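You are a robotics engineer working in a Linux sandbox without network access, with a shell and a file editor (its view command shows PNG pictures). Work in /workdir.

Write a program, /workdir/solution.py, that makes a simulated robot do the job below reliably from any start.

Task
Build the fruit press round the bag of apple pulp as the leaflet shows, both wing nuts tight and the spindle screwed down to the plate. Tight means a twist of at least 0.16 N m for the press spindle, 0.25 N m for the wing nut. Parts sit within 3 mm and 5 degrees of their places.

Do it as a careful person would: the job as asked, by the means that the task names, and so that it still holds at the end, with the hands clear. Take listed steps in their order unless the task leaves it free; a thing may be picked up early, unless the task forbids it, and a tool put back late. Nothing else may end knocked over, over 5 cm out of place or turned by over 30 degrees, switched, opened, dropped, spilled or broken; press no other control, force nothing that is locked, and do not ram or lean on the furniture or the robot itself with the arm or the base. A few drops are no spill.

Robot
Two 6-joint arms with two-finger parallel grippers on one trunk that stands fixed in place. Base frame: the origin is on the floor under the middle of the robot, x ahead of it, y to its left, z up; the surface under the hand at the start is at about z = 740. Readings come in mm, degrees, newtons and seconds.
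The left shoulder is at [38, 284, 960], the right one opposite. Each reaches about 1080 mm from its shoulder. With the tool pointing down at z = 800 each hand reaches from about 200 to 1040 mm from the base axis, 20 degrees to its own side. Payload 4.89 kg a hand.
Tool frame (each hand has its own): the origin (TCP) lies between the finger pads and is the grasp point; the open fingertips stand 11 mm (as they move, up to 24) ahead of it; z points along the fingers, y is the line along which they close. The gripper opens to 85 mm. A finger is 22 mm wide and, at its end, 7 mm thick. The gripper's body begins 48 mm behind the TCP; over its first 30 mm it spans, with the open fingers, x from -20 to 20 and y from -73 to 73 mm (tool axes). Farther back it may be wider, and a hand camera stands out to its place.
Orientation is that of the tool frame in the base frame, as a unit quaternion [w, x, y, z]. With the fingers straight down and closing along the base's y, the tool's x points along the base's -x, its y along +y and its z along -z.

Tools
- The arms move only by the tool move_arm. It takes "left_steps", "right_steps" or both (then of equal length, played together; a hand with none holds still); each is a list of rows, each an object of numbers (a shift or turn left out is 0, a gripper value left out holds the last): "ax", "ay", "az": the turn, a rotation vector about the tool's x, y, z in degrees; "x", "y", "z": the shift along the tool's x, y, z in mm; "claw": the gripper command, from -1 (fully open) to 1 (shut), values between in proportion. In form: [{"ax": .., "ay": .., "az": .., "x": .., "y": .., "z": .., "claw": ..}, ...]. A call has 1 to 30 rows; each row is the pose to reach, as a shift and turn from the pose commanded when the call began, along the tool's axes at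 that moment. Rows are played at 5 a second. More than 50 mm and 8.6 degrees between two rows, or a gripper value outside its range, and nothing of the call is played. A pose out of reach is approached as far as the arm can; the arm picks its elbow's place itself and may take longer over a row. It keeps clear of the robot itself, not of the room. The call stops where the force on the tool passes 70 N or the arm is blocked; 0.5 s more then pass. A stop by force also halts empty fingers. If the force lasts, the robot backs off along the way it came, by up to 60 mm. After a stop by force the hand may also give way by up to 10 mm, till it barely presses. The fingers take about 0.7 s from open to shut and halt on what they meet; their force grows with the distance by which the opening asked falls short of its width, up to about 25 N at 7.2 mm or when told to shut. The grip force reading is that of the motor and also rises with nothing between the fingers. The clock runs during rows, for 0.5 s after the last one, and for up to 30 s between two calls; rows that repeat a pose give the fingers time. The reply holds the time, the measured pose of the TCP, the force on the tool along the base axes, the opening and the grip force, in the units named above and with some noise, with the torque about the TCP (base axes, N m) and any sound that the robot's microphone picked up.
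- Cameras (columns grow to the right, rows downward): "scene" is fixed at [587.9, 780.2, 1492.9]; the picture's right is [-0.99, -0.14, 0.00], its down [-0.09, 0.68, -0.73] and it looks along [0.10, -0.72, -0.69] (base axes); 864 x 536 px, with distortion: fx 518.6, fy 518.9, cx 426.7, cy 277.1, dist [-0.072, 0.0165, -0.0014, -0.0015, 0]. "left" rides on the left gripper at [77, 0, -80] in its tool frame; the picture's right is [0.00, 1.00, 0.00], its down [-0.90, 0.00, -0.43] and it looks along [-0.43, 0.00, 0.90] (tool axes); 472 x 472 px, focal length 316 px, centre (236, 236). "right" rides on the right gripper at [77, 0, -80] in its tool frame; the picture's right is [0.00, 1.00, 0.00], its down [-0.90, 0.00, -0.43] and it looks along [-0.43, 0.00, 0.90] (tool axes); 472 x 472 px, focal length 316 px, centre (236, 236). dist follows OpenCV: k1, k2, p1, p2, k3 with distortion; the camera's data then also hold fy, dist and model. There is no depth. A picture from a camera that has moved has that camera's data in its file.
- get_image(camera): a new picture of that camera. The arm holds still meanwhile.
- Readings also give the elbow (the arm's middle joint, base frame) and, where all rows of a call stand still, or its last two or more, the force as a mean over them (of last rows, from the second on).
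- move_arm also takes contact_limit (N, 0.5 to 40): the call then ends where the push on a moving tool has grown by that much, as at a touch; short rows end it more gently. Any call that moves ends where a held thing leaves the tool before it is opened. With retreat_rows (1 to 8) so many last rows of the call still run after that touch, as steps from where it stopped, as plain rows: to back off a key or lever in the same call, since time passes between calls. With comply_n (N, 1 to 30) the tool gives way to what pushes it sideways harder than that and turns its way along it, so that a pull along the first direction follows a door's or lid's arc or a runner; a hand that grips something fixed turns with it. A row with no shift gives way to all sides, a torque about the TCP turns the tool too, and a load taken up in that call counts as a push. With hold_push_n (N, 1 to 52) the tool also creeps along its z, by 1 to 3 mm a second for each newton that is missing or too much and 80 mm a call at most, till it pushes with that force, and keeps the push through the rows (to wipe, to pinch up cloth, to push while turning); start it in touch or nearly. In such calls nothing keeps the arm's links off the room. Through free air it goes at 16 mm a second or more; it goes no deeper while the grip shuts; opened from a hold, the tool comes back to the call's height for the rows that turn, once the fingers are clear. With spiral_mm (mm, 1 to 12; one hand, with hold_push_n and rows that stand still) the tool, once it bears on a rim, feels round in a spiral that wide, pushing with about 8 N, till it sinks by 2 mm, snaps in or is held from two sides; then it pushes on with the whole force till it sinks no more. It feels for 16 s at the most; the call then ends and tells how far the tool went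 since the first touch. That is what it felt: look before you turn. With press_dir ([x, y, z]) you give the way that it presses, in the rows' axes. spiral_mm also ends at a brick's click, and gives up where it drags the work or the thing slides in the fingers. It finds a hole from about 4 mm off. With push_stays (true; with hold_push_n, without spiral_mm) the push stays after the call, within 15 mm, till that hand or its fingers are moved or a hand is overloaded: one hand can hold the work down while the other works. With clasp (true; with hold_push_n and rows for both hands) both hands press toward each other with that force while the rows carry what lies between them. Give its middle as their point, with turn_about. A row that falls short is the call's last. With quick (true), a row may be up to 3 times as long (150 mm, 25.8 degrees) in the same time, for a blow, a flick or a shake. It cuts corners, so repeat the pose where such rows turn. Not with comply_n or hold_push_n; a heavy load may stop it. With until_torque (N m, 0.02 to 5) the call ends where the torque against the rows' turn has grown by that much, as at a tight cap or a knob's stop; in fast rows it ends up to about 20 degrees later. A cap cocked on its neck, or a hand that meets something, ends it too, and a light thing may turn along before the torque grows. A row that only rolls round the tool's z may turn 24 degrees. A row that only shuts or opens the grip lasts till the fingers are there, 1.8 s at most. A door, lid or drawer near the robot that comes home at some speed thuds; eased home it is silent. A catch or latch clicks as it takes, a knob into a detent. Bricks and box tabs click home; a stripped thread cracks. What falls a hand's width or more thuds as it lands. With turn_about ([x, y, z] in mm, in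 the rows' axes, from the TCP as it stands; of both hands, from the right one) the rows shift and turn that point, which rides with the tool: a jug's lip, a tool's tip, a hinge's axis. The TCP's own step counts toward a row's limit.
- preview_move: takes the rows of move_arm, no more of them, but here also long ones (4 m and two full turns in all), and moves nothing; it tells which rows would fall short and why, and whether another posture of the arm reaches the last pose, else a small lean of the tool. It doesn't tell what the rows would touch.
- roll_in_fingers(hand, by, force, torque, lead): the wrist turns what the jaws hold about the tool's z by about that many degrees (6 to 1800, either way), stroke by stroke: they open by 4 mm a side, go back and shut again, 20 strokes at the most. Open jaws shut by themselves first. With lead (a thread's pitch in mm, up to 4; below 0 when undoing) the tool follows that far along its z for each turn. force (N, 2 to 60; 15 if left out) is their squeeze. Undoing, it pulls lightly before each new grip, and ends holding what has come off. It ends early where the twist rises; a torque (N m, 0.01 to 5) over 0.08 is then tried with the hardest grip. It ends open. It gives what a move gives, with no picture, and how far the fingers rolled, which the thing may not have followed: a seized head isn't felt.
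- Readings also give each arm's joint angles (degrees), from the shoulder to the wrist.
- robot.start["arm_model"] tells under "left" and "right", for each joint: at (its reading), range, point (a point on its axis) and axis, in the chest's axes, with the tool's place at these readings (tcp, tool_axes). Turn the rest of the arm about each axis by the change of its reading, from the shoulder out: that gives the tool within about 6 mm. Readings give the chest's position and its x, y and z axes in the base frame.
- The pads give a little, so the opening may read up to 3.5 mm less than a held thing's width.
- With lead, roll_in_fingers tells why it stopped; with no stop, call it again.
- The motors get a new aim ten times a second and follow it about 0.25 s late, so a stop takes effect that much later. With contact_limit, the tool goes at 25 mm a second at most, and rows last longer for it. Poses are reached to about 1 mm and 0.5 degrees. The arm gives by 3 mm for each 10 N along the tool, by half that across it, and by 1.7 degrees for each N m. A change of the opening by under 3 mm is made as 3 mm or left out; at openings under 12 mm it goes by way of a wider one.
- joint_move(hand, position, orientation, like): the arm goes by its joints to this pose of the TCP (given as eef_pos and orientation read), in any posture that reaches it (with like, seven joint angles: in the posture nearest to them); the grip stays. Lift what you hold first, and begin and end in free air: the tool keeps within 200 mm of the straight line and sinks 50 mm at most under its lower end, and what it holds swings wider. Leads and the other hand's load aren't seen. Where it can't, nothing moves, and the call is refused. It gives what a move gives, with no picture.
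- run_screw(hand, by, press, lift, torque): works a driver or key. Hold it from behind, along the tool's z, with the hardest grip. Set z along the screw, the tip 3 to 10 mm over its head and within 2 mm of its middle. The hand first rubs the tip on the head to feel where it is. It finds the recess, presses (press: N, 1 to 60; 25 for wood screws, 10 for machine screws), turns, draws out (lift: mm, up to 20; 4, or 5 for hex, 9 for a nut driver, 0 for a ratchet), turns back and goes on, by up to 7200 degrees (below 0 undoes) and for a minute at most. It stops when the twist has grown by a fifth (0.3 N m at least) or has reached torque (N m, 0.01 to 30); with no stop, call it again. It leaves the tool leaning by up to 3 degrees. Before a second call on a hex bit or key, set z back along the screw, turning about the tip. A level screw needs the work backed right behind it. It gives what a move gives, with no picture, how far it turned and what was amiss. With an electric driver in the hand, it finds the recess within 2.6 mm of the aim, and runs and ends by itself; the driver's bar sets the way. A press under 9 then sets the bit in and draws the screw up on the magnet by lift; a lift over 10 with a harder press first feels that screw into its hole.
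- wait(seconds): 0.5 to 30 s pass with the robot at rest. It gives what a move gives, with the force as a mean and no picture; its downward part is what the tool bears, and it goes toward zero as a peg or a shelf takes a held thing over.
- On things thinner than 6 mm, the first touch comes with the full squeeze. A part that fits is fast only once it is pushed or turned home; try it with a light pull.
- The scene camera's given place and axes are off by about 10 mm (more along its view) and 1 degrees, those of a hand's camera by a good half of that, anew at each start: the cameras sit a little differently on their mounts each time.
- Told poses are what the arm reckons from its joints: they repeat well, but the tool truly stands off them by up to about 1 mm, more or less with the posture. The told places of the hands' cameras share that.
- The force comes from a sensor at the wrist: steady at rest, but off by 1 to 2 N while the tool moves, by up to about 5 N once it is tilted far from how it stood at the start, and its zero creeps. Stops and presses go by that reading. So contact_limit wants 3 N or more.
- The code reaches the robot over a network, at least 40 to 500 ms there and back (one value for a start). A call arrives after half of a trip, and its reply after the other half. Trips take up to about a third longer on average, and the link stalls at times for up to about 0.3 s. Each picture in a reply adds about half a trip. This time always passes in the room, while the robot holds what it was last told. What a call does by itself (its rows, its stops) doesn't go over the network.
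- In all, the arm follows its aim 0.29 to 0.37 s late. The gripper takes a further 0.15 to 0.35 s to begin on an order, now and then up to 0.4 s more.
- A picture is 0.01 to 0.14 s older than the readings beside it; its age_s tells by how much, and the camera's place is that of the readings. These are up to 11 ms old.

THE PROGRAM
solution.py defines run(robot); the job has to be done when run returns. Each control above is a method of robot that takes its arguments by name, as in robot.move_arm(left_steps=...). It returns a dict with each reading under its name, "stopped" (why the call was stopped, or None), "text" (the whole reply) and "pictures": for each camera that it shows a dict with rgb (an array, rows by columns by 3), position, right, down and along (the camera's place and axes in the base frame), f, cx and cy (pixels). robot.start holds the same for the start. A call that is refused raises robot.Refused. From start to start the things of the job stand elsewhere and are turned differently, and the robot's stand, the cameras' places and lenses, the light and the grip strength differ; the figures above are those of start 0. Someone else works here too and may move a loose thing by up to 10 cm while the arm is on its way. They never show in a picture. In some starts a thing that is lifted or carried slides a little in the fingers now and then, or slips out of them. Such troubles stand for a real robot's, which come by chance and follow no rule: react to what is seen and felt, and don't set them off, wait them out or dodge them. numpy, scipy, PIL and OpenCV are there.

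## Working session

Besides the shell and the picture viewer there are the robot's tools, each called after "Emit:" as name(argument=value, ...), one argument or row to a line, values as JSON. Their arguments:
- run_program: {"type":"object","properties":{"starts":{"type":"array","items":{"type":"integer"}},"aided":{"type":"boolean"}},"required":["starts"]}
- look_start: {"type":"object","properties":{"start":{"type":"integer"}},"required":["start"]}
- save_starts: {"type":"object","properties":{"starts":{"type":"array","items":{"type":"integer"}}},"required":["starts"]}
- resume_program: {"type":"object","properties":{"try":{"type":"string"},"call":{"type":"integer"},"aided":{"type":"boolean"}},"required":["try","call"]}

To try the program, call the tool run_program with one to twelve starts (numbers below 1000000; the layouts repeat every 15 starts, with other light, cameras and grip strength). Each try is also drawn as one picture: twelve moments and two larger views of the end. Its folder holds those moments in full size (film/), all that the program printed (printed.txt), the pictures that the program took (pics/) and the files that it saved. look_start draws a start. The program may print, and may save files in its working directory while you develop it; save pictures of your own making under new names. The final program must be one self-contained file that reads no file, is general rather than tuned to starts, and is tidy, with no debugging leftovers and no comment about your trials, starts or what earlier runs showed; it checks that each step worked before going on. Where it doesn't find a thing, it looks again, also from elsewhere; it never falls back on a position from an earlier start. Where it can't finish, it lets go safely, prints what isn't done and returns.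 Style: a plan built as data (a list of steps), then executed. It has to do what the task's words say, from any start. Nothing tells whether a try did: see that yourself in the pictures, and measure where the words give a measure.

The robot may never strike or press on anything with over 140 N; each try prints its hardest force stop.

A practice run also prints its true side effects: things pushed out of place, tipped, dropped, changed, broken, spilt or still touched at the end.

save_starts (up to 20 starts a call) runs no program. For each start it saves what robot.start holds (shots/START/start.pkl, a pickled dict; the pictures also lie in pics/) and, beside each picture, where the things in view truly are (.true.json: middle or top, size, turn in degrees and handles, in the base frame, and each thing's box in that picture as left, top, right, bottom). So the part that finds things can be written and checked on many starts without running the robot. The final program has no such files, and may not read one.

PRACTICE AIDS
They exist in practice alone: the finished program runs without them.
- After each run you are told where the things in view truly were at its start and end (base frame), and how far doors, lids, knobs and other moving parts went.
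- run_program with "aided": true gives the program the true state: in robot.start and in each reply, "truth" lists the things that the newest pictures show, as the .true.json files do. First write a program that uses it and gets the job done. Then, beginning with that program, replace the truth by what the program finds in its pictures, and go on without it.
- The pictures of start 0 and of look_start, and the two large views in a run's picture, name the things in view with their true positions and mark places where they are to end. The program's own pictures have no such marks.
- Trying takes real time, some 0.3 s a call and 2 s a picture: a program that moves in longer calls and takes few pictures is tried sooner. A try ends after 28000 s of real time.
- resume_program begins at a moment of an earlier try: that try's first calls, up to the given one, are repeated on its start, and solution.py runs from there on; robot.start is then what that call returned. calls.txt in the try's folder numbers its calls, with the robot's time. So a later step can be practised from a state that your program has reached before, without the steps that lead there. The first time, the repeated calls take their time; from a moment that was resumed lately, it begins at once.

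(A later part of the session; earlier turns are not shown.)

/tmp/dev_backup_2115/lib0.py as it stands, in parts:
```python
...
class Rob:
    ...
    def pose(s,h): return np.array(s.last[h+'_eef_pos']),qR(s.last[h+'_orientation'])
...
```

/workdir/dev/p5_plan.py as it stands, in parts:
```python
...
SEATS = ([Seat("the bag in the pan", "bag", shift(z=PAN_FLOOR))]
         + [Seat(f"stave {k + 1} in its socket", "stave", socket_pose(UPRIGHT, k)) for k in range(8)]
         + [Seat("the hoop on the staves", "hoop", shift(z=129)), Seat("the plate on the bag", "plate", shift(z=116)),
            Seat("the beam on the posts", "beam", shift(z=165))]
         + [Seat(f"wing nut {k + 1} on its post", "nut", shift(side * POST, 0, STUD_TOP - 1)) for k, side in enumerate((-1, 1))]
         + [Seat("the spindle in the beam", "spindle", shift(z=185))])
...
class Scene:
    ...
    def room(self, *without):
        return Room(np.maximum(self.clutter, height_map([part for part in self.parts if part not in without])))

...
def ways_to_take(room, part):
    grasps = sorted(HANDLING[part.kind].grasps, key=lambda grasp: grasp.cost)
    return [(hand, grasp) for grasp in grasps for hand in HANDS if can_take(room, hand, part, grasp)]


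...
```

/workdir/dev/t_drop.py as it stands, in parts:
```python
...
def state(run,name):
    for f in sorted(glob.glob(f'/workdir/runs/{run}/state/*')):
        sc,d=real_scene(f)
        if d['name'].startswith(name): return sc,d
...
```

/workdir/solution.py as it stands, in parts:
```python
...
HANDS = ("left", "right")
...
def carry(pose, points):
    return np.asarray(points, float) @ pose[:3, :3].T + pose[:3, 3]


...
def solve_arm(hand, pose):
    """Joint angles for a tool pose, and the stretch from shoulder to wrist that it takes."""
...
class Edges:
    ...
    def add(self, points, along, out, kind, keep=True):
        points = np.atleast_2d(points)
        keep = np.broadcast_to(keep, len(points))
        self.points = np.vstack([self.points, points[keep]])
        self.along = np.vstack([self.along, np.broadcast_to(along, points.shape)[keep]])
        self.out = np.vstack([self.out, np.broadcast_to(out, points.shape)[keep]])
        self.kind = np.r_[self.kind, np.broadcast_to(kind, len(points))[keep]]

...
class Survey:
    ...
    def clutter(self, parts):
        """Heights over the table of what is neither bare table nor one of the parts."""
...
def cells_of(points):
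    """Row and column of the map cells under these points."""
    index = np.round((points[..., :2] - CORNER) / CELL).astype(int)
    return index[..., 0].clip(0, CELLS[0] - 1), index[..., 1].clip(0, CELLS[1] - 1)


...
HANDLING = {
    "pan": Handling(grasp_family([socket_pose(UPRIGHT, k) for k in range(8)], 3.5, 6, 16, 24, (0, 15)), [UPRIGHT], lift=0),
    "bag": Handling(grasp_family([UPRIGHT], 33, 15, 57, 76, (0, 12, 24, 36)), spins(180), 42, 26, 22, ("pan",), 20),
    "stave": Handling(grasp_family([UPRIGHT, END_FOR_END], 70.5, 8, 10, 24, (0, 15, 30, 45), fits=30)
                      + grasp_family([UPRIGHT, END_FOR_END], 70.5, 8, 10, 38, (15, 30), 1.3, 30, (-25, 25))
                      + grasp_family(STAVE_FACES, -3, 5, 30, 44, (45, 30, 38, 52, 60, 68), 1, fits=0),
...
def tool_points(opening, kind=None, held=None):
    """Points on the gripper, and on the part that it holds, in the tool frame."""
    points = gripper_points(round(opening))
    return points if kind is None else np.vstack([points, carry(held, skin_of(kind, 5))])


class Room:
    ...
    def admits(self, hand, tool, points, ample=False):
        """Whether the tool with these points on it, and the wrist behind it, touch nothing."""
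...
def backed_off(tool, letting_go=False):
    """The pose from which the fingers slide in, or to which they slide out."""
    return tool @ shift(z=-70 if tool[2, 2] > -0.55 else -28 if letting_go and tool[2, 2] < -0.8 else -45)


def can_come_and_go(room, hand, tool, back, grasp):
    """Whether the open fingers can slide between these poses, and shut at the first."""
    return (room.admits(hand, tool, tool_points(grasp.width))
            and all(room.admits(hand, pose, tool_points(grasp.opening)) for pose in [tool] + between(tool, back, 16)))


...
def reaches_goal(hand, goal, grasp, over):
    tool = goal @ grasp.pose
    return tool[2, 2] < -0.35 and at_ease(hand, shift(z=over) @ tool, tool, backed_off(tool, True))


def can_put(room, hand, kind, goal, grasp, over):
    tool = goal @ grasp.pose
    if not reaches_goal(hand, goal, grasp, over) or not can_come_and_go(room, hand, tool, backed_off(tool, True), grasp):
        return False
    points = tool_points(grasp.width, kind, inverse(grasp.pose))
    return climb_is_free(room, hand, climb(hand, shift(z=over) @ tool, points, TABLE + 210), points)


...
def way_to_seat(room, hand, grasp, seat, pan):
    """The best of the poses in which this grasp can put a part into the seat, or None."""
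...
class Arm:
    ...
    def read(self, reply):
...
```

```bash
cd /workdir; sed -n 1,290p dev/p7_job.py
```

```text
# ---------------------------------------------------------------- the job

KINDS = ("pan", "hoop", "plate", "bag", "beam", "spindle", "stave", "nut")
NEAR_REACHES = (7, 5, 3, 2, 1.5)
PECKS = np.vstack([np.zeros(3), 1.3 * heading(np.array([0, 180, 60, 240, 120, 300]))])


def refit(pictures, group, others, frame, freedom, wanted, spread=4.0):
    """Where a group of parts really is: the change of its pose, and the share of its edges found there.

    Where that share is less than wanted, the fit starts anew from places all round.
    """
    model = model_of(group, others, frame)
    free = np.flatnonzero(np.array(freedom[:3]) > 1)
    starts = [np.zeros(6)] + [np.eye(6)[k] * size for k in free for size in (spread, -spread)]
    if freedom[5] >= 20:
        starts += [np.eye(6)[5] * spin for spin in (20, -20, 45, -45, 70, -70, 90)]
    best, best_share = frame, 0.0
    for start in starts:
        pose, share = fit_edges(pictures, model, nudge(frame, start), freedom, NEAR_REACHES)
        if share > best_share + 0.04:
            best, best_share = pose, share
        if best_share >= wanted:
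            break
    return best @ inverse(frame), best_share


class Builder:
    """Carries out the steps, and keeps track of what is where."""

    def __init__(self, robot):
        self.arms = {hand: Arm(robot, hand) for hand in HANDS}
        self.scene = Scene()
        self.just_looked = False

    # ------------------------------------------------------------ getting about

    def travel(self, arm, goal, opening=None):
        way = self.scene.room(arm.part), arm.hand, arm.aim, goal, arm.points(max(arm.opening, opening or 0))
        arm.move((low_route(*way) or route(*way, 35)) if arm.part else route(*way, 45), opening)

    def park(self, arm):
        if gap(arm.pose, parking(arm.hand))[0] > 20:
            self.travel(arm, parking(arm.hand))

    def use(self, hand):
        """This hand's arm, once the other one is out of its way."""
        for other in self.arms.values():
            if other.hand != hand:
                self.park(other)
        return self.arms[hand]

    # ------------------------------------------------------------ looking

    def pictures_from_above(self, hand, number):
        arm, shots = self.use(hand), []
        for pose in survey_poses(hand, number):
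            self.travel(arm, pose)
            if arm.opening < 84:
                arm.grip(85)
            shots.append(arm.snap())
        if arm.mount is None:
            mount, share = find_mount(shots)
            DEV.log("mount", hand, share)  #dev
            if share < 0.3:
                raise Trouble(f"the {hand} camera does not show its fingers where they should be")
            arm.mount = mount
            arm.tint = table_tint([arm.develop(shot) for shot in shots])
        return [arm.develop(shot) for shot in shots]

    def survey(self):
        """Find every part on the table; look from elsewhere while one is missing."""
        scene, pictures = self.scene, []
        for number in range(3):
            for hand in sorted(HANDS, key=lambda hand: -gap(self.arms[hand].pose, parking(hand))[0]):
                pictures += self.pictures_from_above(hand, number)
            survey = Survey(pictures)
            if scene.seated:
                scene.move_press(survey.find_press(scene.press))
            else:
                scene.pan = next(iter(survey.find("pan", 1, [])), None)
            if scene.pan is None:
                continue
            scene.table, scene.loose, missing = survey.table, [], []
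            for kind in KINDS[1:]:
                seats = [seat for seat in SEATS if seat.kind == kind and seat not in scene.seated]
                found = survey.find(kind, len(seats), scene.parts) if seats else []
                scene.loose += found
                if len(found) < len(seats) and not self.find_at_seat(survey, seats[0]):
                    missing.append(kind)
            if number == 2 and scene.fixtures is not None:
                scene.loose += filter(None, (survey.search(kind, scene.parts, scene.fixtures) for kind in missing))
            scene.clutter = survey.clutter(scene.parts)
            DEV.survey(self, missing, pictures)  #dev
            if not missing:
                break
        if scene.pan is None:
            raise Trouble("the pan is not to be seen")
        if scene.fixtures is None:
            scene.fixtures = scene.clutter
        self.just_looked = True

    def find_at_seat(self, survey, seat):
        """Whether the part that was last on its way lies in its seat or near it."""
        scene = self.scene
        if seat is not next(seat for seat in SEATS if seat not in scene.seated):
            return False
        part = survey.find_near(Part(seat.kind, scene.pan.pose @ seat.pose), scene.parts)
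        if part:
            scene.loose.append(part)
            self.accept(part, seat)
        return part is not None

    def accept(self, part, seat):
        """Count a part as seated if it has been seen to sit true; else it stays a loose part."""
        scene = self.scene
        place = scene.pan.pose @ seat.pose
        offset = min((inverse(place @ twin) @ part.pose for twin in HANDLING[part.kind].twins[:4]), key=lean_of)
        aside, above = np.split(middle_of(part)[:3, 3] - middle_of(Part(part.kind, place))[:3, 3], [2])
        askew = abs(wrap(yaw_of(offset), 180)) if len(HANDLING[part.kind].twins) <= 4 else 0
        DEV.log("   accept?", aside, above, lean_of(offset), askew)  #dev
        if norm(aside) < (2.2 if part.kind in ("bag", "plate") else 3) and abs(above[0]) < 4 and max(lean_of(offset), askew) < 4.5:
            part.pose = place @ turn(Z * yaw_of(offset) * (part.kind in THREADS))
            scene.loose.remove(part)
            scene.seated[seat] = part

    def look_at(self, arm, part, freedom=(4, 4, 0.7, 0.3, 0.3, 6)):
        """Measure a part from near by."""
        picture = arm.picture()
        change, share = refit([picture], [part], self.scene.parts, middle_of(part), freedom, 0.6 if freedom[5] < 20 else 0.75)
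        DEV.look("part", self, arm, picture, [part], change, share)  #dev
        if share < 0.4:
            raise Trouble(f"the {part.kind} is not where it should be")
        part.pose = change @ part.pose

    def look_at_press(self, arm, picture, guides=("pan",)):
        """Measure where the press is; its turn is taken from the picture only while the sockets or both posts show."""
        scene = self.scene
        group = [part for part in scene.press if part.kind in guides]
        spin = 2 if arm.part is None and guides == ("pan",) or arm.part and arm.part.kind in ("bag", "stave") else 0
        change, share = refit([picture], group, scene.parts, scene.pan.pose @ shift(z=100), (3, 3, 0.7, 0, 0, spin), 0.45)
        DEV.look("press", self, arm, picture, group, change, share)  #dev
        if share < 0.25:
            raise Trouble("the press is not where it was")
        found = change @ scene.pan.pose
        scene.move_press(stand(*found[:2, 3], TABLE, yaw_of(found)))

    def measure_press(self, arm):
        self.travel(arm, view_of_press(self.scene.room(), arm.hand, self.scene.pan.pose), 85)
        picture = arm.picture()
        self.look_at_press(arm, picture)
        return picture

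    def look_in_hand(self, arm, picture):
        """Measure how the part sits in the fingers: as it was taken, unless it has clearly slid down or swung."""
        part = arm.part
        if part.kind == "bag":
            return
        tool = picture.pose @ inverse(arm.mount)
        part.pose = tool @ arm.held
        frame = stand(*carry(tool, 14 * Z), yaw_of(tool @ turn(Z * 90)) - 90)
        model = model_of([part], (), frame)
        edges = model(carry(inverse(frame), picture.eye))
        droop = 3 if part.kind == "hoop" else 0
        reaches = NEAR_REACHES if part.kind in ("hoop", "spindle") else NEAR_REACHES[2:]
        plain, best_share = fit_edges([picture], model, frame, (0.7, 0.3, 0, droop, 0, 1.5), reaches)
        best, lead = plain, 0.3
        swings = (0, -2.5, 2.5, -5, 5) if part.kind == "spindle" and tool[2, 2] > -0.7 else (0,)
        for slide, swing in itertools.product((0, 4, 7, 10, 14), swings):
            freedom = (0.3 * (swing != 0), 0.3, 2 * (slide > 0), droop, abs(swing), 1.5)
            pose, share = fit_edges([picture], model, nudge(frame, [0, 0, -slide, 0, swing, 0]), freedom, reaches)
            if (slide == 0 or frame[2, 3] - pose[2, 3] > 2.5) and (margin := fits_better(picture, edges, pose, plain)) > lead:
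                best, best_share, lead = pose, share, margin
        DEV.look("hand", self, arm, picture, [part], best @ inverse(frame), best_share)  #dev
        if best_share > 0.3:
            part.pose = best @ inverse(frame) @ part.pose
            arm.held = inverse(tool) @ part.pose

    # ------------------------------------------------------------ taking and putting

    def close_on(self, arm, tool, grasp):
        """Slide the open fingers in and shut them; they must meet nothing on the way, and then the right width."""
        back = arm.aim
        arm.place(tool @ shift(z=-38) if gap(back, tool)[0] > 40 else back)
        if arm.line(tool, 5, contact_limit=5) or gap(arm.pose, tool)[0] < 2.5:
            arm.grip(0)
            DEV.log("   gripped", arm.opening, "of", grasp.width, "at", (inverse(tool) @ arm.pose)[:3, 3], "F", arm.force)  #dev
            if abs(arm.opening - grasp.width) < 4.5:
                return
            arm.grip(grasp.opening)
        arm.line(back)
        raise Trouble("the fingers did not get their hold")

    def take(self, arm, part, grasp):
        tool = taken_at(part, grasp) @ grasp.pose
        self.travel(arm, backed_off(tool), grasp.opening)
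        for _ in range(3):
            self.look_at(arm, part)
            planned, tool = tool, taken_at(part, grasp) @ grasp.pose
            if joints_for(arm.hand, tool) is None or joints_for(arm.hand, backed_off(tool)) is None:
                raise Trouble(f"the {part.kind} has moved out of reach")
            if gap(planned, tool)[0] < 3 and gap(planned, tool)[1] < 4:
                break
            arm.move([backed_off(tool)])
        self.close_on(arm, tool, grasp)
        slip = (inverse(arm.pose) @ tool)[:3, 3]
        arm.part, arm.grasp, arm.origin = part, grasp, taken_at(part, grasp)
        arm.held = shift(slip[0], 0, slip[2]) @ inverse(tool) @ arm.origin
        if not arm.line(drawn_out(self.scene.room(part), Part(part.kind, arm.origin), arm.aim), 8):
            raise Trouble(f"the {part.kind} does not come free")

    def let_go(self, arm, opening):
        arm.part = None
        arm.grip(opening)
        arm.line(backed_off(arm.aim, True), 10)

    def tool_for(self, arm, goal, exact):
        """The tool pose that brings the held part to the goal; unless exact, at any turn about its upright axis."""
        spin = 0 if exact else yaw_of(arm.grasp.pose @ arm.held)
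        return goal @ turn(Z * spin) @ inverse(arm.held)

    def lower(self, arm, tool, home):
        """Go down till the part bears on something, and nudge it again while it gives; tells how far short of the pose it is."""
        for _ in range(3):
            before = arm.pose[2, 3]
            arm.line(shift(z=-4) @ tool, 2.5, contact_limit=4)
            short = arm.pose[2, 3] - tool[2, 3]
            DEV.log("   lowered", arm.pose[:3, 3] - tool[:3, 3], bool(arm.stopped), "F", arm.force)  #dev
            if short < min(home, 2.5) or before - arm.pose[2, 3] < 1.2:
                break
        return short

    def feel_in(self, arm, tool, home):
        """Press lightly and circle till the part sinks; tells how far short of the pose it is."""
        for _ in range(3):
            before = arm.pose[2, 3]
            arm.send([{}] * 3, arm.aim, hold_push_n=8, spiral_mm=3, press_dir=(-arm.aim[2, :3]).tolist())
            short = arm.pose[2, 3] - tool[2, 3]
            DEV.log("   felt", arm.pose[:3, 3] - tool[:3, 3], "F", arm.force)  #dev
            if short < home or before - arm.pose[2, 3] < 3:
                break
        return short

    def set_down(self, arm, goal):
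        """Put the held part on the table."""
        part = arm.part
        over = max(SET_DOWN, HANDLING[part.kind].lift)
        self.travel(arm, shift(z=over) @ self.tool_for(arm, goal, False))
        self.look_in_hand(arm, arm.picture())
        tool = self.tool_for(arm, goal, False)
        arm.place(shift(z=over) @ tool)
        if self.lower(arm, tool, 16) > 16:
            if goal is not arm.origin:
                raise Trouble(f"something is in the way of the {part.kind}")
            if part.kind == "spindle":
                self.feel_in(arm, tool, 16)
        self.let_go(arm, arm.grasp.opening)
        offset = inverse(goal) @ part.pose
        part.pose = goal @ stand(*offset[:2, 3], 0, yaw_of(offset))

    def caught(self, arm, hanging):
        """Give the part a little turn under a light push; tells whether its thread then holds it against a light pull."""
        upright = arm.aim[2, 2] < -0.8
        arm.line(shift(z=-1.0 if upright else -0.6) @ arm.aim)
        axis = shift(*arm.part.pose[:3, 3])
        arm.play([axis @ turn(Z * -angle) @ inverse(axis) @ arm.aim for angle in np.arange(4, THREADS[arm.part.kind].catch + 1, 4)])
        step = 1.2 if upright else 0.7
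        for _ in range(5):
            arm.play([shift(z=step) @ arm.aim] * 3)
            DEV.log("   pull", hanging - arm.force[2])  #dev
            if hanging - arm.force[2] > 2:
                arm.play([shift(z=-step) @ arm.aim])
                return True
        return False

    def insert(self, arm, leg):
        """Put the held part into its seat: look, lower it, and where it bears on a rim try again a little aside."""
        scene, kind, handling = self.scene, leg.part.kind, HANDLING[leg.part.kind]
        place = inverse(scene.pan.pose) @ leg.goal

        def tool():
            pose = self.tool_for(arm, scene.pan.pose @ place, len(handling.twins) <= 4)
            if joints_for(arm.hand, shift(z=handling.entry) @ pose) is None:
                raise Trouble(f"the seat of the {kind} is out of reach")
            return pose

        def line_up(height):
            picture = arm.picture()
```

```bash
cd /workdir; sed -n 290,540p dev/p7_job.py; cat dev/devhook.py; cat dev/build.py
```

```text
            picture = arm.picture()
            self.look_in_hand(arm, picture)
            if handling.guides:
                self.look_at_press(arm, picture, handling.guides)
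            arm.place(shift(z=max(height, arm.aim[2, 3] - tool()[2, 3] - 1)) @ tool())

        def rise(by):
            """Tells whether the part came along, which a caught thread does not."""
            return arm.line(shift(z=by) @ arm.aim, 4, **{"contact_limit": 7} if kind in THREADS else {}) or kind not in THREADS

        self.travel(arm, shift(z=handling.over) @ tool())
        for feeling in (False, True):
            line_up(handling.over)
            if not arm.line(shift(z=handling.entry) @ tool(), 4, contact_limit=4):
                rise(5)
            line_up(handling.entry)
            arm.rest()
            hanging = arm.force[2]
            for aside in PECKS[:1] if feeling and kind not in THREADS else PECKS * (1 + feeling):
                goal = shift(*aside) @ tool()
                if aside.any():
                    arm.place(shift(z=arm.aim[2, 3] - goal[2, 3]) @ goal)
                short = self.lower(arm, goal, handling.home)
                if short > handling.home and (feeling or short < handling.entry - 10):
                    short = self.feel_in(arm, goal, handling.home)
                if short < handling.home and (kind not in THREADS or self.caught(arm, hanging)):
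                    return
                if not rise(max(handling.entry - 1 - arm.aim[2, 3] + goal[2, 3], 3)):
                    return
            rise(max(handling.over - arm.aim[2, 3] + tool()[2, 3], 1))
        raise Trouble(f"the {kind} does not go into its seat")

    def carry_out(self, leg):
        DEV.log("LEG", leg.part.kind, leg.hand, "tilt", round(180 - lean_of(leg.part.pose @ leg.grasp.pose)), "w", leg.grasp.width, leg.part.pose[:3, 3], "->", leg.seat.name if leg.seat else leg.goal[:3, 3])  #dev
        arm, part, self.just_looked = self.use(leg.hand), leg.part, False
        if leg.seat and not HANDLING[part.kind].guides:
            self.measure_press(arm)
        self.take(arm, part, leg.grasp)
        if leg.seat is None:
            return self.set_down(arm, leg.goal)
        self.insert(arm, leg)
        self.let_go(arm, leg.grasp.opening)
        seat = self.scene.pan.pose @ leg.seat.pose
        part.pose = seat @ turn(Z * yaw_of(inverse(seat) @ part.pose) * (part.kind in THREADS))
        self.look_at(arm, part, (2, 2, 1, 1, 1, 3) if part.kind in ("stave", "hoop", "beam") else (2, 2, 0.5, 0, 0, 3))
        self.accept(part, leg.seat)

    # ------------------------------------------------------------ the steps

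    def pull_pan(self, goal):
        """Clear away what the pan would meet on its way to this pose or shut in there, and pull it there."""
        scene = self.scene
        for _ in range(len(scene.loose)):
            leg = leg_out_of_the_way(scene, goal)
            if leg is None:
                break
            self.carry_out(leg)
        if goal is scene.pan.pose:
            return
        way = way_to_pull(scene, goal)
        if way is None:
            raise Trouble("no hand can take hold of the pan")
        arm, grasp = self.use(way[0]), way[1]
        DEV.log("PULL", arm.hand, scene.pan.pose[:3, 3], yaw_of(scene.pan.pose), "->", goal[:3, 3], yaw_of(goal), "w", grasp.width)  #dev
        if scene.seated:
            self.measure_press(arm)
        self.travel(arm, backed_off(scene.pan.pose @ grasp.pose), grasp.opening)
        if not scene.seated:
            self.look_at_press(arm, arm.picture())
        self.close_on(arm, scene.pan.pose @ grasp.pose, grasp)
        held = inverse(arm.pose) @ scene.pan.pose
        arm.play([pose @ grasp.pose for pose in between(scene.pan.pose, goal, 4, 1.5)] + [goal @ grasp.pose])
        moved = arm.pose @ held
        DEV.log("   pulled", arm.force, arm.twist, arm.opening)  #dev
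        scene.move_press(stand(*moved[:2, 3], TABLE, yaw_of(moved)))
        self.let_go(arm, grasp.opening)
        if not scene.seated:
            self.look_at_press(arm, arm.picture())

    def bring_pan(self):
        """Pull the pan to where the hands reach all of the press."""
        for _ in range(4):
            goal = handy_place(self.scene)
            there = goal is self.scene.pan.pose
            self.pull_pan(goal)
            if there:
                return
        raise Trouble("the pan does not come within reach")

    def uncover(self, kind):
        """Pull the press away from a part that it shuts in, or else from the place where it may hide one."""
        scene = self.scene
        places = [middle_of(part)[:3, 3] for part in scene.loose if part.kind == kind]
        shunned = next((place for place in places if norm((place - scene.pan.pose[:3, 3])[:2]) < 210), scene.pan.pose[:3, 3])
        self.pull_pan(handy_place(scene, shunned))

    def fit(self, seat):
        """Bring a part into this seat, by way of the table where it has to be taken anew."""
        scene = self.scene
        for _ in range(4):
            if seat in scene.seated:
                return scene.tried.clear()
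            leg = next_leg(scene, seat)
            if leg is None:
                if self.just_looked:
                    self.uncover(seat.kind)
                raise Trouble(f"no {seat.kind} is to be had")
            scene.tried[leg.hand, leg.grasp] += 1
            self.carry_out(leg)
        raise Trouble(f"the {seat.kind} does not get to its seat")

    def screw(self, seat):
        """Turn a nut or the spindle down its thread, half a turn at a time, till it is tight."""
        scene, part, thread = self.scene, self.scene.seated[seat], THREADS[seat.kind]
        grasp = next(grasp for grasp in HANDLING[part.kind].grasps if grasp.cost == 0)
        top = backed_off(part.pose @ grasp.pose, True)
        arm = self.use(min(HANDS, key=lambda hand: (solve_arm(hand, top)[1] > MAX_STRETCH - 3, gap(self.arms[hand].pose, top)[0])))
        self.travel(arm, wound_back(arm.hand, top), thread.opening)
        self.look_at_press(arm, arm.picture(), HANDLING[part.kind].guides)
        axis = scene.pan.pose @ seat.pose
        lowest = (axis @ grasp.pose)[2, 3] - thread.travel
        self.look_at(arm, part, (1, 1, 1.5, 0, 0, 20))
        part.pose = stand(*axis[:2, 3], min(part.pose[2, 3], axis[2, 3]), yaw_of(part.pose))
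        tool = wound_back(arm.hand, part.pose @ grasp.pose)
        arm.place(backed_off(tool, True))
        idle_twist, idle_force = arm.steady_twist(), arm.force
        self.close_on(arm, tool, Grasp(grasp.pose, grasp.width, thread.opening, 0, True))
        for _ in range(int(2 * thread.travel / thread.pitch) + 8):
            begin, rolled = arm.aim, arm.rolled
            left = max(begin[2, 3] - lowest, 0)
            free = arm.roll(90 - rolled, min(thread.pitch * (90 - rolled) / 360, left), 20 if left > 1.2 * thread.pitch else 7, until_torque=0.1)
            DEV.log("   stroke", round(90 - rolled), "free", free, arm.pose[:3, 3], "F", arm.force - idle_force, "M", arm.twist - idle_twist, "w", arm.opening, "roll", arm.rolled)  #dev
            tight = not free and self.tighten(arm, thread.twist, idle_twist, idle_force)
            centre = begin[:3, 3] + 0.07 * (arm.force - idle_force) * [1, 1, 0]
            centre[2] = max(begin[2, 3] - thread.pitch * (arm.rolled - rolled) / 360, lowest)
            part.pose = shift(*centre) @ pointing(yaw_of(arm.aim) + 180) @ inverse(grasp.pose)
            if tight:
                self.let_go(arm, thread.opening)
                self.look_at(arm, part, (1, 1, 2, 0, 0, 20))
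                DEV.log("   tight at", part.pose[2, 3] - axis[2, 3])  #dev
                if part.pose[2, 3] > axis[2, 3] - thread.travel + 4:
                    raise Trouble(f"the {part.kind} binds before it is down")
                return
            arm.grip(thread.opening)
            if thread.rise:
                arm.line(shift(z=thread.rise) @ part.pose @ grasp.pose)
            if arm.rolled > 25:
                arm.roll(-180)
            arm.line(shift(*centre) @ pointing(yaw_of(arm.aim) + 180), 6)
            arm.grip(0)
            if abs(arm.opening - grasp.width) > 6:
                raise Trouble(f"the fingers have lost the {part.kind}")
        raise Trouble(f"the {part.kind} does not get tight")

    def tighten(self, arm, wanted, idle_twist, idle_force):
        """Turn on in small steps while the twist grows and the hand stays centred; tells whether it has reached what is wanted."""
        slack = 0
        while arm.rolled < MAX_ROLL - 10 and slack < 3 and norm((arm.force - idle_force)[:2]) < 11:
            arm.roll(3.5, step=2)
            twist = arm.steady_twist(2) - idle_twist
            DEV.log("   tighten", arm.rolled, "M", twist, "w", arm.opening, "F", arm.force - idle_force)  #dev
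            if twist > wanted and arm.steady_twist() - idle_twist > 0.9 * wanted:
                return True
            slack = slack + 1 if twist < 0.1 else 0
        return False

    def inspect(self):
        """Look at the finished press from above: every part that shows must be in its place."""
        scene = self.scene
        arm = self.use(min(HANDS, key=lambda hand: gap(self.arms[hand].pose, scene.pan.pose)[0]))
        picture = self.measure_press(arm)
        for part in (part for part in scene.seated.values() if part.kind not in ("bag", "stave")):
            change, share = refit([picture], [part], scene.parts, middle_of(part), (2, 2, 1, 0, 0, 20 * (part.kind in THREADS)), 0.5)
            DEV.look("final", self, arm, picture, [part], change, share)  #dev
            if share < 0.25:
                raise Trouble(f"the {part.kind} does not show in its place")

    def free_hands(self):
        """Put back what a hand still holds, and open fingers that are shut on the press."""
        for arm in self.arms.values():
            if arm.part:
                try:
                    self.set_down(arm, arm.origin)
                except Trouble:
                    if arm.part:
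                        arm.line(shift(z=TABLE - carry(arm.aim, arm.points())[:, 2].min()) @ arm.aim, 4, contact_limit=4)
                        self.let_go(arm, arm.grasp.opening)
            elif arm.opening < 45:
                arm.grip(arm.opening + 10)

    def recover(self):
        self.free_hands()
        self.survey()

    def finish(self):
        self.free_hands()
        for arm in self.arms.values():
            self.park(arm)


def wound_back(hand, tool):
    """The tool turned by half turns till the wrist has room for a clockwise stroke."""
    rolled = solve_arm(hand, tool)[0][5] * ROLL_SENSE[hand]
    return tool @ turn(Z * (wrap(rolled + 50, 180) - 50 - rolled))


@dataclass
class Step:
    name: str
    action: object
    arguments: tuple = ()


def steps_for(seat):
    put = Step(f"put {seat.name}", Builder.fit, (seat,))
    return [put, Step(f"tighten {seat.name}", Builder.screw, (seat,))] if seat.kind in THREADS else [put]


PLAN = [Step("find the parts", Builder.survey),
        Step("bring the pan within reach", Builder.bring_pan),
        *(step for seat in SEATS for step in steps_for(seat)),
        Step("check the finished press", Builder.inspect)]
TRIES = 7


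def run(robot):
    builder = Builder(robot)
    plan = list(PLAN)
    plan = DEV.begin(robot, builder, plan)  #dev
    troubles = 0
    while plan and troubles < TRIES:
        try:
            if troubles:
                builder.recover()
            DEV.step(builder, plan)  #dev
            plan[0].action(builder, *plan[0].arguments)
            plan, troubles = plan[1:], 0
        except (Trouble, robot.Refused) as trouble:
            print(f"Trouble at '{plan[0].name}': {trouble}")
            DEV.trouble(trouble)  #dev
            troubles += 1
    try:
        builder.finish()
    except (Trouble, robot.Refused) as trouble:
        print(f"The hands could not be parked: {trouble}")
    print("Not done: " + "; ".join(step.name for step in plan) if plan else "The press is built.")
    print("Not done from: " + plan[0].name if plan else "The press is built.")  #dev:replace


class DEV:
    import pickle, traceback, time, os, json
    file = None; n = 0; t = 0.0; truth = None; calls = 0; robot = None; seen = []
    @classmethod
    def log(c, *a):
        c.file = c.file or open('log.txt', 'w')
        print(f'{c.t:6.0f}', *[np.round(x, 1).tolist() if isinstance(x, np.ndarray) else round(float(x), 2) if isinstance(x, (float, np.floating)) else x for x in a], file=c.file); c.file.flush()
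    @classmethod
    def reply(c, arm, r):
        c.t = r['t']; c.calls += 1
        for l in r.get('text', '').split('\n'):
            if not l.startswith(('left_', 'right_', 't:', 'chest', 'left joints', 'right joints')) and 'force on the tool changed' not in l and 'torque grew' not in l and l.strip(): c.log('   TEXT', l[:170])
    @classmethod
    def snap(c, arm):
        r = arm.robot.get_image(camera=arm.hand); c.truth = r.get('truth'); c.seen = (c.seen + [c.truth])[-24:]; c.n += 1; c.shot = r['pictures'][arm.hand]
        return c.shot
    @classmethod
    def true_of(c, part):
        N = {'press pan': 'pan', 'stave': 'stave', 'muslin pulp bag': 'bag', 'steel hoop': 'hoop', 'pressing plate': 'plate', 'cross beam': 'beam', 'wing nut': 'nut', 'press spindle': 'spindle'}
        T = [t for t in c.truth or [] if N.get(t['name']) == part.kind]
        if not T: return ''
        m = carry(part.pose, {'pan': [0, -10.3, 94], 'stave': [0, 0, 46], 'bag': [0, 0, 33], 'hoop': [0, 0, 8], 'plate': [0, 0, 21.5], 'beam': [0, 0, 11], 'nut': [0, 0, 10], 'spindle': [0, 0, 48.5]}[part.kind])
        t = min(T, key=lambda t: norm(np.array(t['centre']) - m)); e = m - t['centre']
        y = '' if part.kind in ('hoop', 'plate') else f" y{wrap(yaw_of(part.pose) - t['yaw'], 180):.0f}"
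        return f"ERR {np.round(e, 1).tolist()}{y} tilt {min(lean_of(part.pose), 180 - lean_of(part.pose)):.1f}/{t['tilt']}"
    @classmethod
    def look(c, tag, b, arm, picture, group, change, share):
        p = group[0]; m = middle_of(p)[:3, 3]; d = carry(change, m) - m; a = rotvec(change)
        if tag == 'hand': R = arm.pose[:3, :3]; d = d @ R; a = a @ R
        c.log(f'   #{c.n} {tag} {p.kind} share {share:.2f} d', d, 'a', a, c.true_of(Part(p.kind, change @ p.pose)))
        c.os.makedirs('looks', exist_ok=True)
        c.pickle.dump(dict(png=cv2.imencode('.png', np.uint8(picture.rgb))[1], pose=picture.pose, focal=picture.focal, centre=picture.centre, tint=picture.tint, mount=arm.mount, opening=arm.opening,
                           group=[b.scene.parts.index(g) for g in group], parts=[(q.kind, q.pose) for q in b.scene.parts], change=change, share=share, truth=c.truth, hand=arm.hand), open(f'looks/{c.n:03d}_{tag}.pkl', 'wb'))
    @classmethod
    def survey(c, b, missing, pictures):
        if c.t > 200:
            c.os.makedirs('looks', exist_ok=True)
            c.pickle.dump(dict(pics=[dict(png=cv2.imencode('.png', np.uint8(p.rgb))[1], pose=p.pose, focal=p.focal, centre=p.centre, tint=p.tint, clear=np.packbits(p.clear > 0.5)) for p in pictures[-24:]],
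                               parts=[(q.kind, q.pose) for q in b.scene.parts], seated=len(b.scene.seated), truth=c.seen), open(f'looks/{c.n:03d}_survey.pkl', 'wb'))
        c.log('SURVEY missing', missing, 'cpu', c.time.process_time(), *[f'{p.kind[:3]}({m[0]:.0f},{m[1]:.0f},{m[2]:.0f})' for p in b.scene.parts if p not in b.scene.seated.values() for m in [middle_of(p)[:3, 3]]])
    @classmethod
    def step(c, b, plan):
        c.log('STEP', plan[0].name, 'call', c.calls + c.n - 2, 'cpu', round(c.time.process_time()))
        c.os.makedirs('state', exist_ok=True); s = b.scene
        c.pickle.dump(dict(name=plan[0].name, pan=s.pan and s.pan.pose, seated={SEATS.index(k): p.pose for k, p in s.seated.items()}, loose=[(p.kind, p.pose) for p in s.loose], clutter=s.clutter.astype(np.float16), table=s.table,
                           arms={h: (a.mount, a.tint, a.aim) for h, a in b.arms.items()}), open(f'state/{c.calls + c.n - 2:04d}.pkl', 'wb'))
    @classmethod
    def trouble(c, e):
        c.log('TROUBLE', e, '|', ' < '.join(f.name for f in c.traceback.extract_tb(e.__traceback__)[:0:-1]))
    @classmethod
    def begin(c, robot, b, plan):
        opt = c.json.load(open('/workdir/dev/options.json'))
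        if robot.start['t'] > 0:
            d = c.pickle.load(open(opt['state'], 'rb')); s = b.scene
            s.pan = Part('pan', d['pan']); s.seated = {SEATS[k]: Part(SEATS[k].kind, p) for k, p in d['seated'].items()}; s.loose = [Part(*p) for p in d['loose']]
            s.clutter = d['clutter'].astype(np.float32); s.table = d['table']
            for h, a in b.arms.items(): a.mount, a.tint, a.aim = d['arms'][h]
            plan = plan[[p.name for p in plan].index(d['name']):]
            c.calls += int(opt['state'][-8:-4])
        if opt.get('stop'): plan = plan[:[p.name for p in plan].index(opt['stop'])]
        return plan
import glob,sys,re,json
dev=len(sys.argv)<2 or sys.argv[1]!='final'
src=''.join(open(f).read() for f in sorted(glob.glob('/workdir/dev/p[0-9]_*.py')))
out=[]
for l in src.split('\n'):
    if l.endswith('#dev:replace'):
        if dev: out[-1]=l
    elif dev or not l.endswith('#dev'): out.append(l)
src='\n'.join(out)
import os
if dev: src+=open('/workdir/dev/devhook.py').read()+(open('/workdir/dev/exp.py').read() if os.path.exists('/workdir/dev/exp.py') else '')
open('/workdir/solution.py','w').write(src); compile(src,'s','exec'); print('built',len(src.split('\n')),'lines','dev' if dev else 'FINAL')
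```

```bash
cd /workdir; sed -n 236,268p dev/p5_plan.py; cat > /tmp/undef.py <<'E'
import ast,sys,builtins,symtable
src=open('/workdir/solution.py').read()
top=symtable.symtable(src,'s','exec')
glob={s.get_name() for s in top.get_symbols() if s.is_assigned() or s.is_imported() or s.is_namespace()}
used=set()
def walk(t):
    for s in t.get_symbols():
        if s.is_referenced() and (s.is_global() or t is top):
            used.add(s.get_name())
            if s.get_name() not in glob and not hasattr(builtins,s.get_name()): print('UNDEFINED',s.get_name(),'in',t.get_name(),t.get_lineno())
        if t is not top and s.is_local() and not s.is_referenced() and not s.is_parameter() and s.get_name()!='_' and t.get_type()=='function' and not any(s.get_name() in [x.get_name() for x in c.get_symbols()] for c in t.get_children()): print('unused local',s.get_name(),t.get_name(),t.get_lineno())
    for c in t.get_children(): walk(c)
walk(top)
print('unused globals',glob-used)
tree=ast.parse(src); attrs={n.attr for n in ast.walk(tree) if isinstance(n,ast.Attribute)}
for c in ast.walk(tree):
    if isinstance(c,ast.ClassDef):
        for f in c.body:
            if isinstance(f,ast.FunctionDef) and f.name not in attrs and not f.name.startswith('__'): print('unused method',c.name,f.name)
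E
python dev/build.py; python /tmp/undef.py
cat > /tmp/v11.py <<'E'
import sys; sys.argv=sys.argv[:1]; exec(open('/workdir/dev/t_drop.py').read())
sc,d=state('024_start16','put wing nut 2'); seat=next(s for s in SEATS if s not in sc.seated)
part=next(p for p in sc.loose if p.kind=='nut'); room=sc.room(part)
takes=ways_to_take(room,part); print(len(takes),[(h,g.width,round(g.cost,1),g.fits) for h,g in takes[:10]])
c=cells_of(part.pose[:3,3]); H=room.heights[c[0]-25:c[0]+26:2,c[1]-25:c[1]+26:2]; np.set_printoptions(linewidth=200); print(H.astype(int))
print(part.pose)
E
OMP_NUM_THREADS=1 python /tmp/v11.py
```

```text
    table: np.ndarray = None
    tried: dict = field(default_factory=collections.Counter)

    @property
    def press(self):
        return [self.pan, *self.seated.values()] if self.pan else []

    @property
    def parts(self):
        return self.press + self.loose

    def room(self, *without):
        return Room(np.maximum(self.clutter, height_map([part for part in self.parts if part not in without])))

    def move_press(self, pose):
        change = pose @ inverse(self.pan.pose)
        for part in self.press:
            part.pose = change @ part.pose


def taken_at(part, grasp):
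    """The pose that a part takes as the fingers close: they level one that lies askew, and turn a stave their way."""
    pose = part.pose
    if abs(pose[2, 1]) > 0.8:
        askew, pose = abs(pose[2, 0]), pose @ turn(Z * np.degrees(np.arctan(-pose[2, 0] / pose[2, 1])))
        if part.kind == "stave":
            pitch = np.degrees(np.arctan(pose[2, 2] / pose[2, 1]))
            pose = shift(z=-15 * askew) @ pose @ shift(z=46) @ turn(X * pitch * (abs(pitch) < 3)) @ shift(z=-46)
        clearance = carry(pose, skin_of(part.kind, 5))[:, 2].min() - TABLE
        pose = shift(z=-clearance * (clearance < 3)) @ pose
    if grasp.spin and abs(pose[2, :3]).max() > 0.98:
        pivot = shift(*carry(pose @ grasp.pose, 17 * Z))
        pose = pivot @ turn(Z * grasp.spin) @ inverse(pivot) @ pose
built 2072 lines dev
unused local swing between 90
unused local across match_edges 230
unused local moved misses 285
unused local sides lathe 426
unused local side finger_solids 460
unused local pixels __init__ 591
unused local cells guesses 611
unused local spin guesses 611
unused local anyhow search 693
unused local clouds shape_at 726
unused local points overlap 792
unused local hand handy_place 1255
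unused local axis view_of_press 1306
unused local tilt view_of_press 1306
unused local distance view_of_press 1306
unused local ahead way_to_pull 1318
unused local axis caught 1736
unused local N true_of 2028
unused globals {'STUD_TOP', 'BRIGHT', 'run', 'cell_distances'}
unused method Picture on_level
63 [('right', 16.5, 0.0, True), ('right', 16.5, 0.5, False), ('right', 16.5, 0.5, False), ('right', 39, 0.5, False), ('right', 39, 0.5, False), ('right', 16.5, 1.0, False), ('right', 16.5, 1.0, False), ('right', 39, 1.0, False), ('right', 39, 1.0, False), ('right', 39, 1.0, False)]
[[0 0 0 0 0 0 0 0 0 0 0 0 0 0 0 0 0 0 0 0 0 0 0 0 0 0]
 [0 0 0 0 0 0 0 0 0 0 0 0 0 0 0 0 0 0 0 0 0 0 0 0 0 0]
 [0 0 0 0 0 0 0 0 0 0 0 0 0 0 0 0 0 0 0 0 0 0 0 0 0 0]
 [0 0 0 0 0 0 0 0 0 0 0 0 0 0 0 0 0 0 0 0 0 0 0 0 0 0]
 [0 0 0 0 0 0 0 0 0 0 0 0 0 0 0 0 0 0 0 0 0 0 0 0 0 0]
 [0 0 0 0 0 0 0 0 0 0 0 0 0 0 0 0 0 0 0 0 0 0 0 0 0 0]
 [0 0 0 0 0 0 0 0 0 0 0 0 0 0 0 0 0 0 0 0 0 0 0 0 0 0]
 [0 0 0 0 0 0 0 0 0 0 0 0 0 0 0 0 0 0 0 0 0 0 0 0 0 0]
 [0 0 0 0 0 0 0 0 0 0 0 0 0 0 0 0 0 0 0 0 0 0 0 0 0 0]
 [0 0 0 0 0 0 0 0 0 0 0 0 0 0 0 0 0 0 0 0 0 0 0 0 0 0]
 [0 0 0 0 0 0 0 0 0 0 0 0 0 0 0 0 0 0 0 0 0 0 0 0 0 0]
 [0 0 0 0 0 0 0 0 0 0 0 0 0 0 0 0 0 0 0 0 0 0 0 0 0 0]
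 [0 0 0 0 0 0 0 0 0 0 0 0 0 0 0 0 0 0 0 0 0 0 0 0 0 0]
 [0 0 0 0 0 0 0 0 0 0 0 0 0 0 0 0 0 0 0 0 0 0 0 0 0 0]
 [0 0 0 0 0 0 0 0 0 0 0 0 0 0 0 0 0 0 0 0 0 0 0 0 0 0]
 [0 0 0 0 0 0 0 0 0 0 0 0 0 0 0 0 0 0 0 0 0 0 0 0 0 0]
 [0 0 0 0 0 0 0 0 0 0 0 0 0 0 0 0 0 0 0 0 0 0 0 0 0 0]
 [0 0 0 0 0 0 0 0 0 0 0 0 0 0 0 0 0 0 0 0 0 0 0 0 0 0]
 [0 0 0 0 0 0 0 0 0 0 0 0 0 0 0 0 0 0 0 0 0 0 0 0 0 0]
 [0 0 0 0 0 0 0 0 0 0 0 0 0 0 0 0 0 0 0 0 0 0 0 0 0 0]
 [0 0 0 0 0 0 0 0 0 0 0 0 0 0 0 0 0 0 0 0 0 0 0 0 0 0]
 [0 0 0 0 0 0 0 0 0 0 0 0 0 0 0 0 0 0 0 0 0 0 0 0 0 0]
 [0 0 0 0 0 0 0 0 0 0 0 0 0 0 0 0 0 0 0 0 0 0 0 0 0 0]
 [0 0 0 0 0 0 0 0 0 0 0 0 0 0 0 0 0 0 0 0 0 0 0 0 0 0]
 [0 0 0 0 0 0 0 0 0 0 0 0 0 0 0 0 0 0 0 0 0 0 0 0 0 0]
 [0 0 0 0 0 0 0 0 0 0 0 0 0 0 0 0 0 0 0 0 0 0 0 0 0 0]]
[[   1.     -0.08    0.    730.59]
 [   0.08    1.      0.   -390.82]
 [   0.      0.      1.    740.  ]
 [   0.      0.      0.      1.  ]]
```

```bash
cd /workdir; cat >> /tmp/v11.py <<'E'
print(seat.name, (sc.pan.pose@seat.pose)[:3,3], sc.pan.pose)
h=HANDLING['nut']
for hand in HANDS:
  for g in [g for g in h.grasps if g.fits]:
    goals=[sc.pan.pose@seat.pose@t for t in h.twins]
    print(hand,g.cost,sum(reaches_goal(hand,x,g,h.over) for x in goals),sum(can_put(room,hand,'nut',x,g,h.over) for x in goals), way_to_seat(room,hand,g,seat,sc.pan.pose) is not None, solve_arm(hand,goals[0]@g.pose)[1])
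    x=goals[0]; tool=x@g.pose
    print('  come',can_come_and_go(room,hand,tool,backed_off(tool,True),g), room.admits(hand,tool,tool_points(g.width)))
    pts=carry(tool,tool_points(g.opening)); bad=pts[:,2]<room.close[cells_of(pts)]; print('  bad',bad.sum(),pts[bad][:3],room.close[cells_of(pts[bad])][:3], sc.clutter[cells_of(pts[bad])][:3])
E
OMP_NUM_THREADS=1 python /tmp/v11.py | tail -22; grep -n "STUD_TOP\|BRIGHT\|cell_distances\|on_level" solution.py; grep -n "TROUBLE\|SURVEY\|STEP\|LEG" runs/024_start16/log.txt | tail -22
```

```text
 [0 0 0 0 0 0 0 0 0 0 0 0 0 0 0 0 0 0 0 0 0 0 0 0 0 0]
 [0 0 0 0 0 0 0 0 0 0 0 0 0 0 0 0 0 0 0 0 0 0 0 0 0 0]]
[[   1.     -0.08    0.    730.59]
 [   0.08    1.      0.   -390.82]
 [   0.      0.      1.    740.  ]
 [   0.      0.      0.      1.  ]]
wing nut 2 on its post [833.05 -20.96 927.86] [[  0.53   0.85   0.   779.96]
 [ -0.85   0.53   0.    64.38]
 [  0.     0.     1.   739.86]
 [  0.     0.     0.     1.  ]]
left 0.0 0 0 False 815.0001370778684
  come True True
  bad 0 [] [] []
left 0.0 0 0 False 815.0001370778684
  come True True
  bad 0 [] [] []
right 0.0 0 0 False 795.6540576988508
  come True True
  bad 0 [] [] []
right 0.0 0 0 False 795.6540576988508
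  come True True
  bad 0 [] [] []
192:    def on_level(self, uv, height):
202:ANY, BRIGHT, DARK, WARM, RIDGE = range(5)
437:POST, STUD_TOP = 100.5, 189.0
442:    + [lathe([(4, 165), (4, STUD_TOP)], shift(side * POST)) for side in (-1, 1)],
806:def cell_distances(pose):
925:         + [Seat(f"wing nut {k + 1} on its post", "nut", shift(side * POST, 0, STUD_TOP - 1)) for k, side in enumerate((-1, 1))]
202:   899 TROUBLE no nut is to be had | next_leg < fit
203:   980 SURVEY missing [] cpu 71.11 pan(775,63,801) spi(984,-351,813) nut(730,-391,749)
204:   980 STEP put wing nut 2 on its post call 510 cpu 71
205:   980 LEG nut right tilt 0 w 16.5 [730.4, -390.8, 740.0] -> wing nut 2 on its post
218:  1028 STEP tighten wing nut 2 on its post call 534 cpu 72
250:  1253 STEP put the spindle in the beam call 665 cpu 73
251:  1253 LEG spindle right tilt 60 w 12 [983.5, -350.6, 746.0] -> the spindle in the beam
254:  1263 TROUBLE the spindle is not where it should be | look_at < take < carry_out < fit
255:  1345 SURVEY missing [] cpu 87.71 pan(775,63,801) spi(984,-351,813)
256:  1345 STEP put the spindle in the beam call 721 cpu 88
257:  1345 LEG spindle right tilt 60 w 12 [983.4, -350.7, 746.0] -> the spindle in the beam
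354:  1560 TROUBLE the spindle does not go into its seat | insert < carry_out < fit
361:  1664 SURVEY missing [] cpu 99.59 pan(775,63,801) spi(980,-351,813)
362:  1664 STEP put the spindle in the beam call 918 cpu 100
363:  1664 LEG spindle right tilt 60 w 12 [980.3, -350.8, 746.0] -> the spindle in the beam
381:  1725 LEG spindle left tilt 0 w 20 [779.5, 66.9, 925.1] -> the spindle in the beam
490:  1939 TROUBLE the spindle does not go into its seat | insert < carry_out < fit
496:  2036 SURVEY missing ['spindle'] cpu 118.42 pan(776,63,801)
497:  2129 SURVEY missing ['spindle'] cpu 136.64 pan(776,63,801)
498:  2228 SURVEY missing ['spindle'] cpu 155.7 pan(776,63,801)
499:  2228 STEP put the spindle in the beam call 1255 cpu 156
500:  2228 TROUBLE no spindle is to be had | next_leg < fit
```

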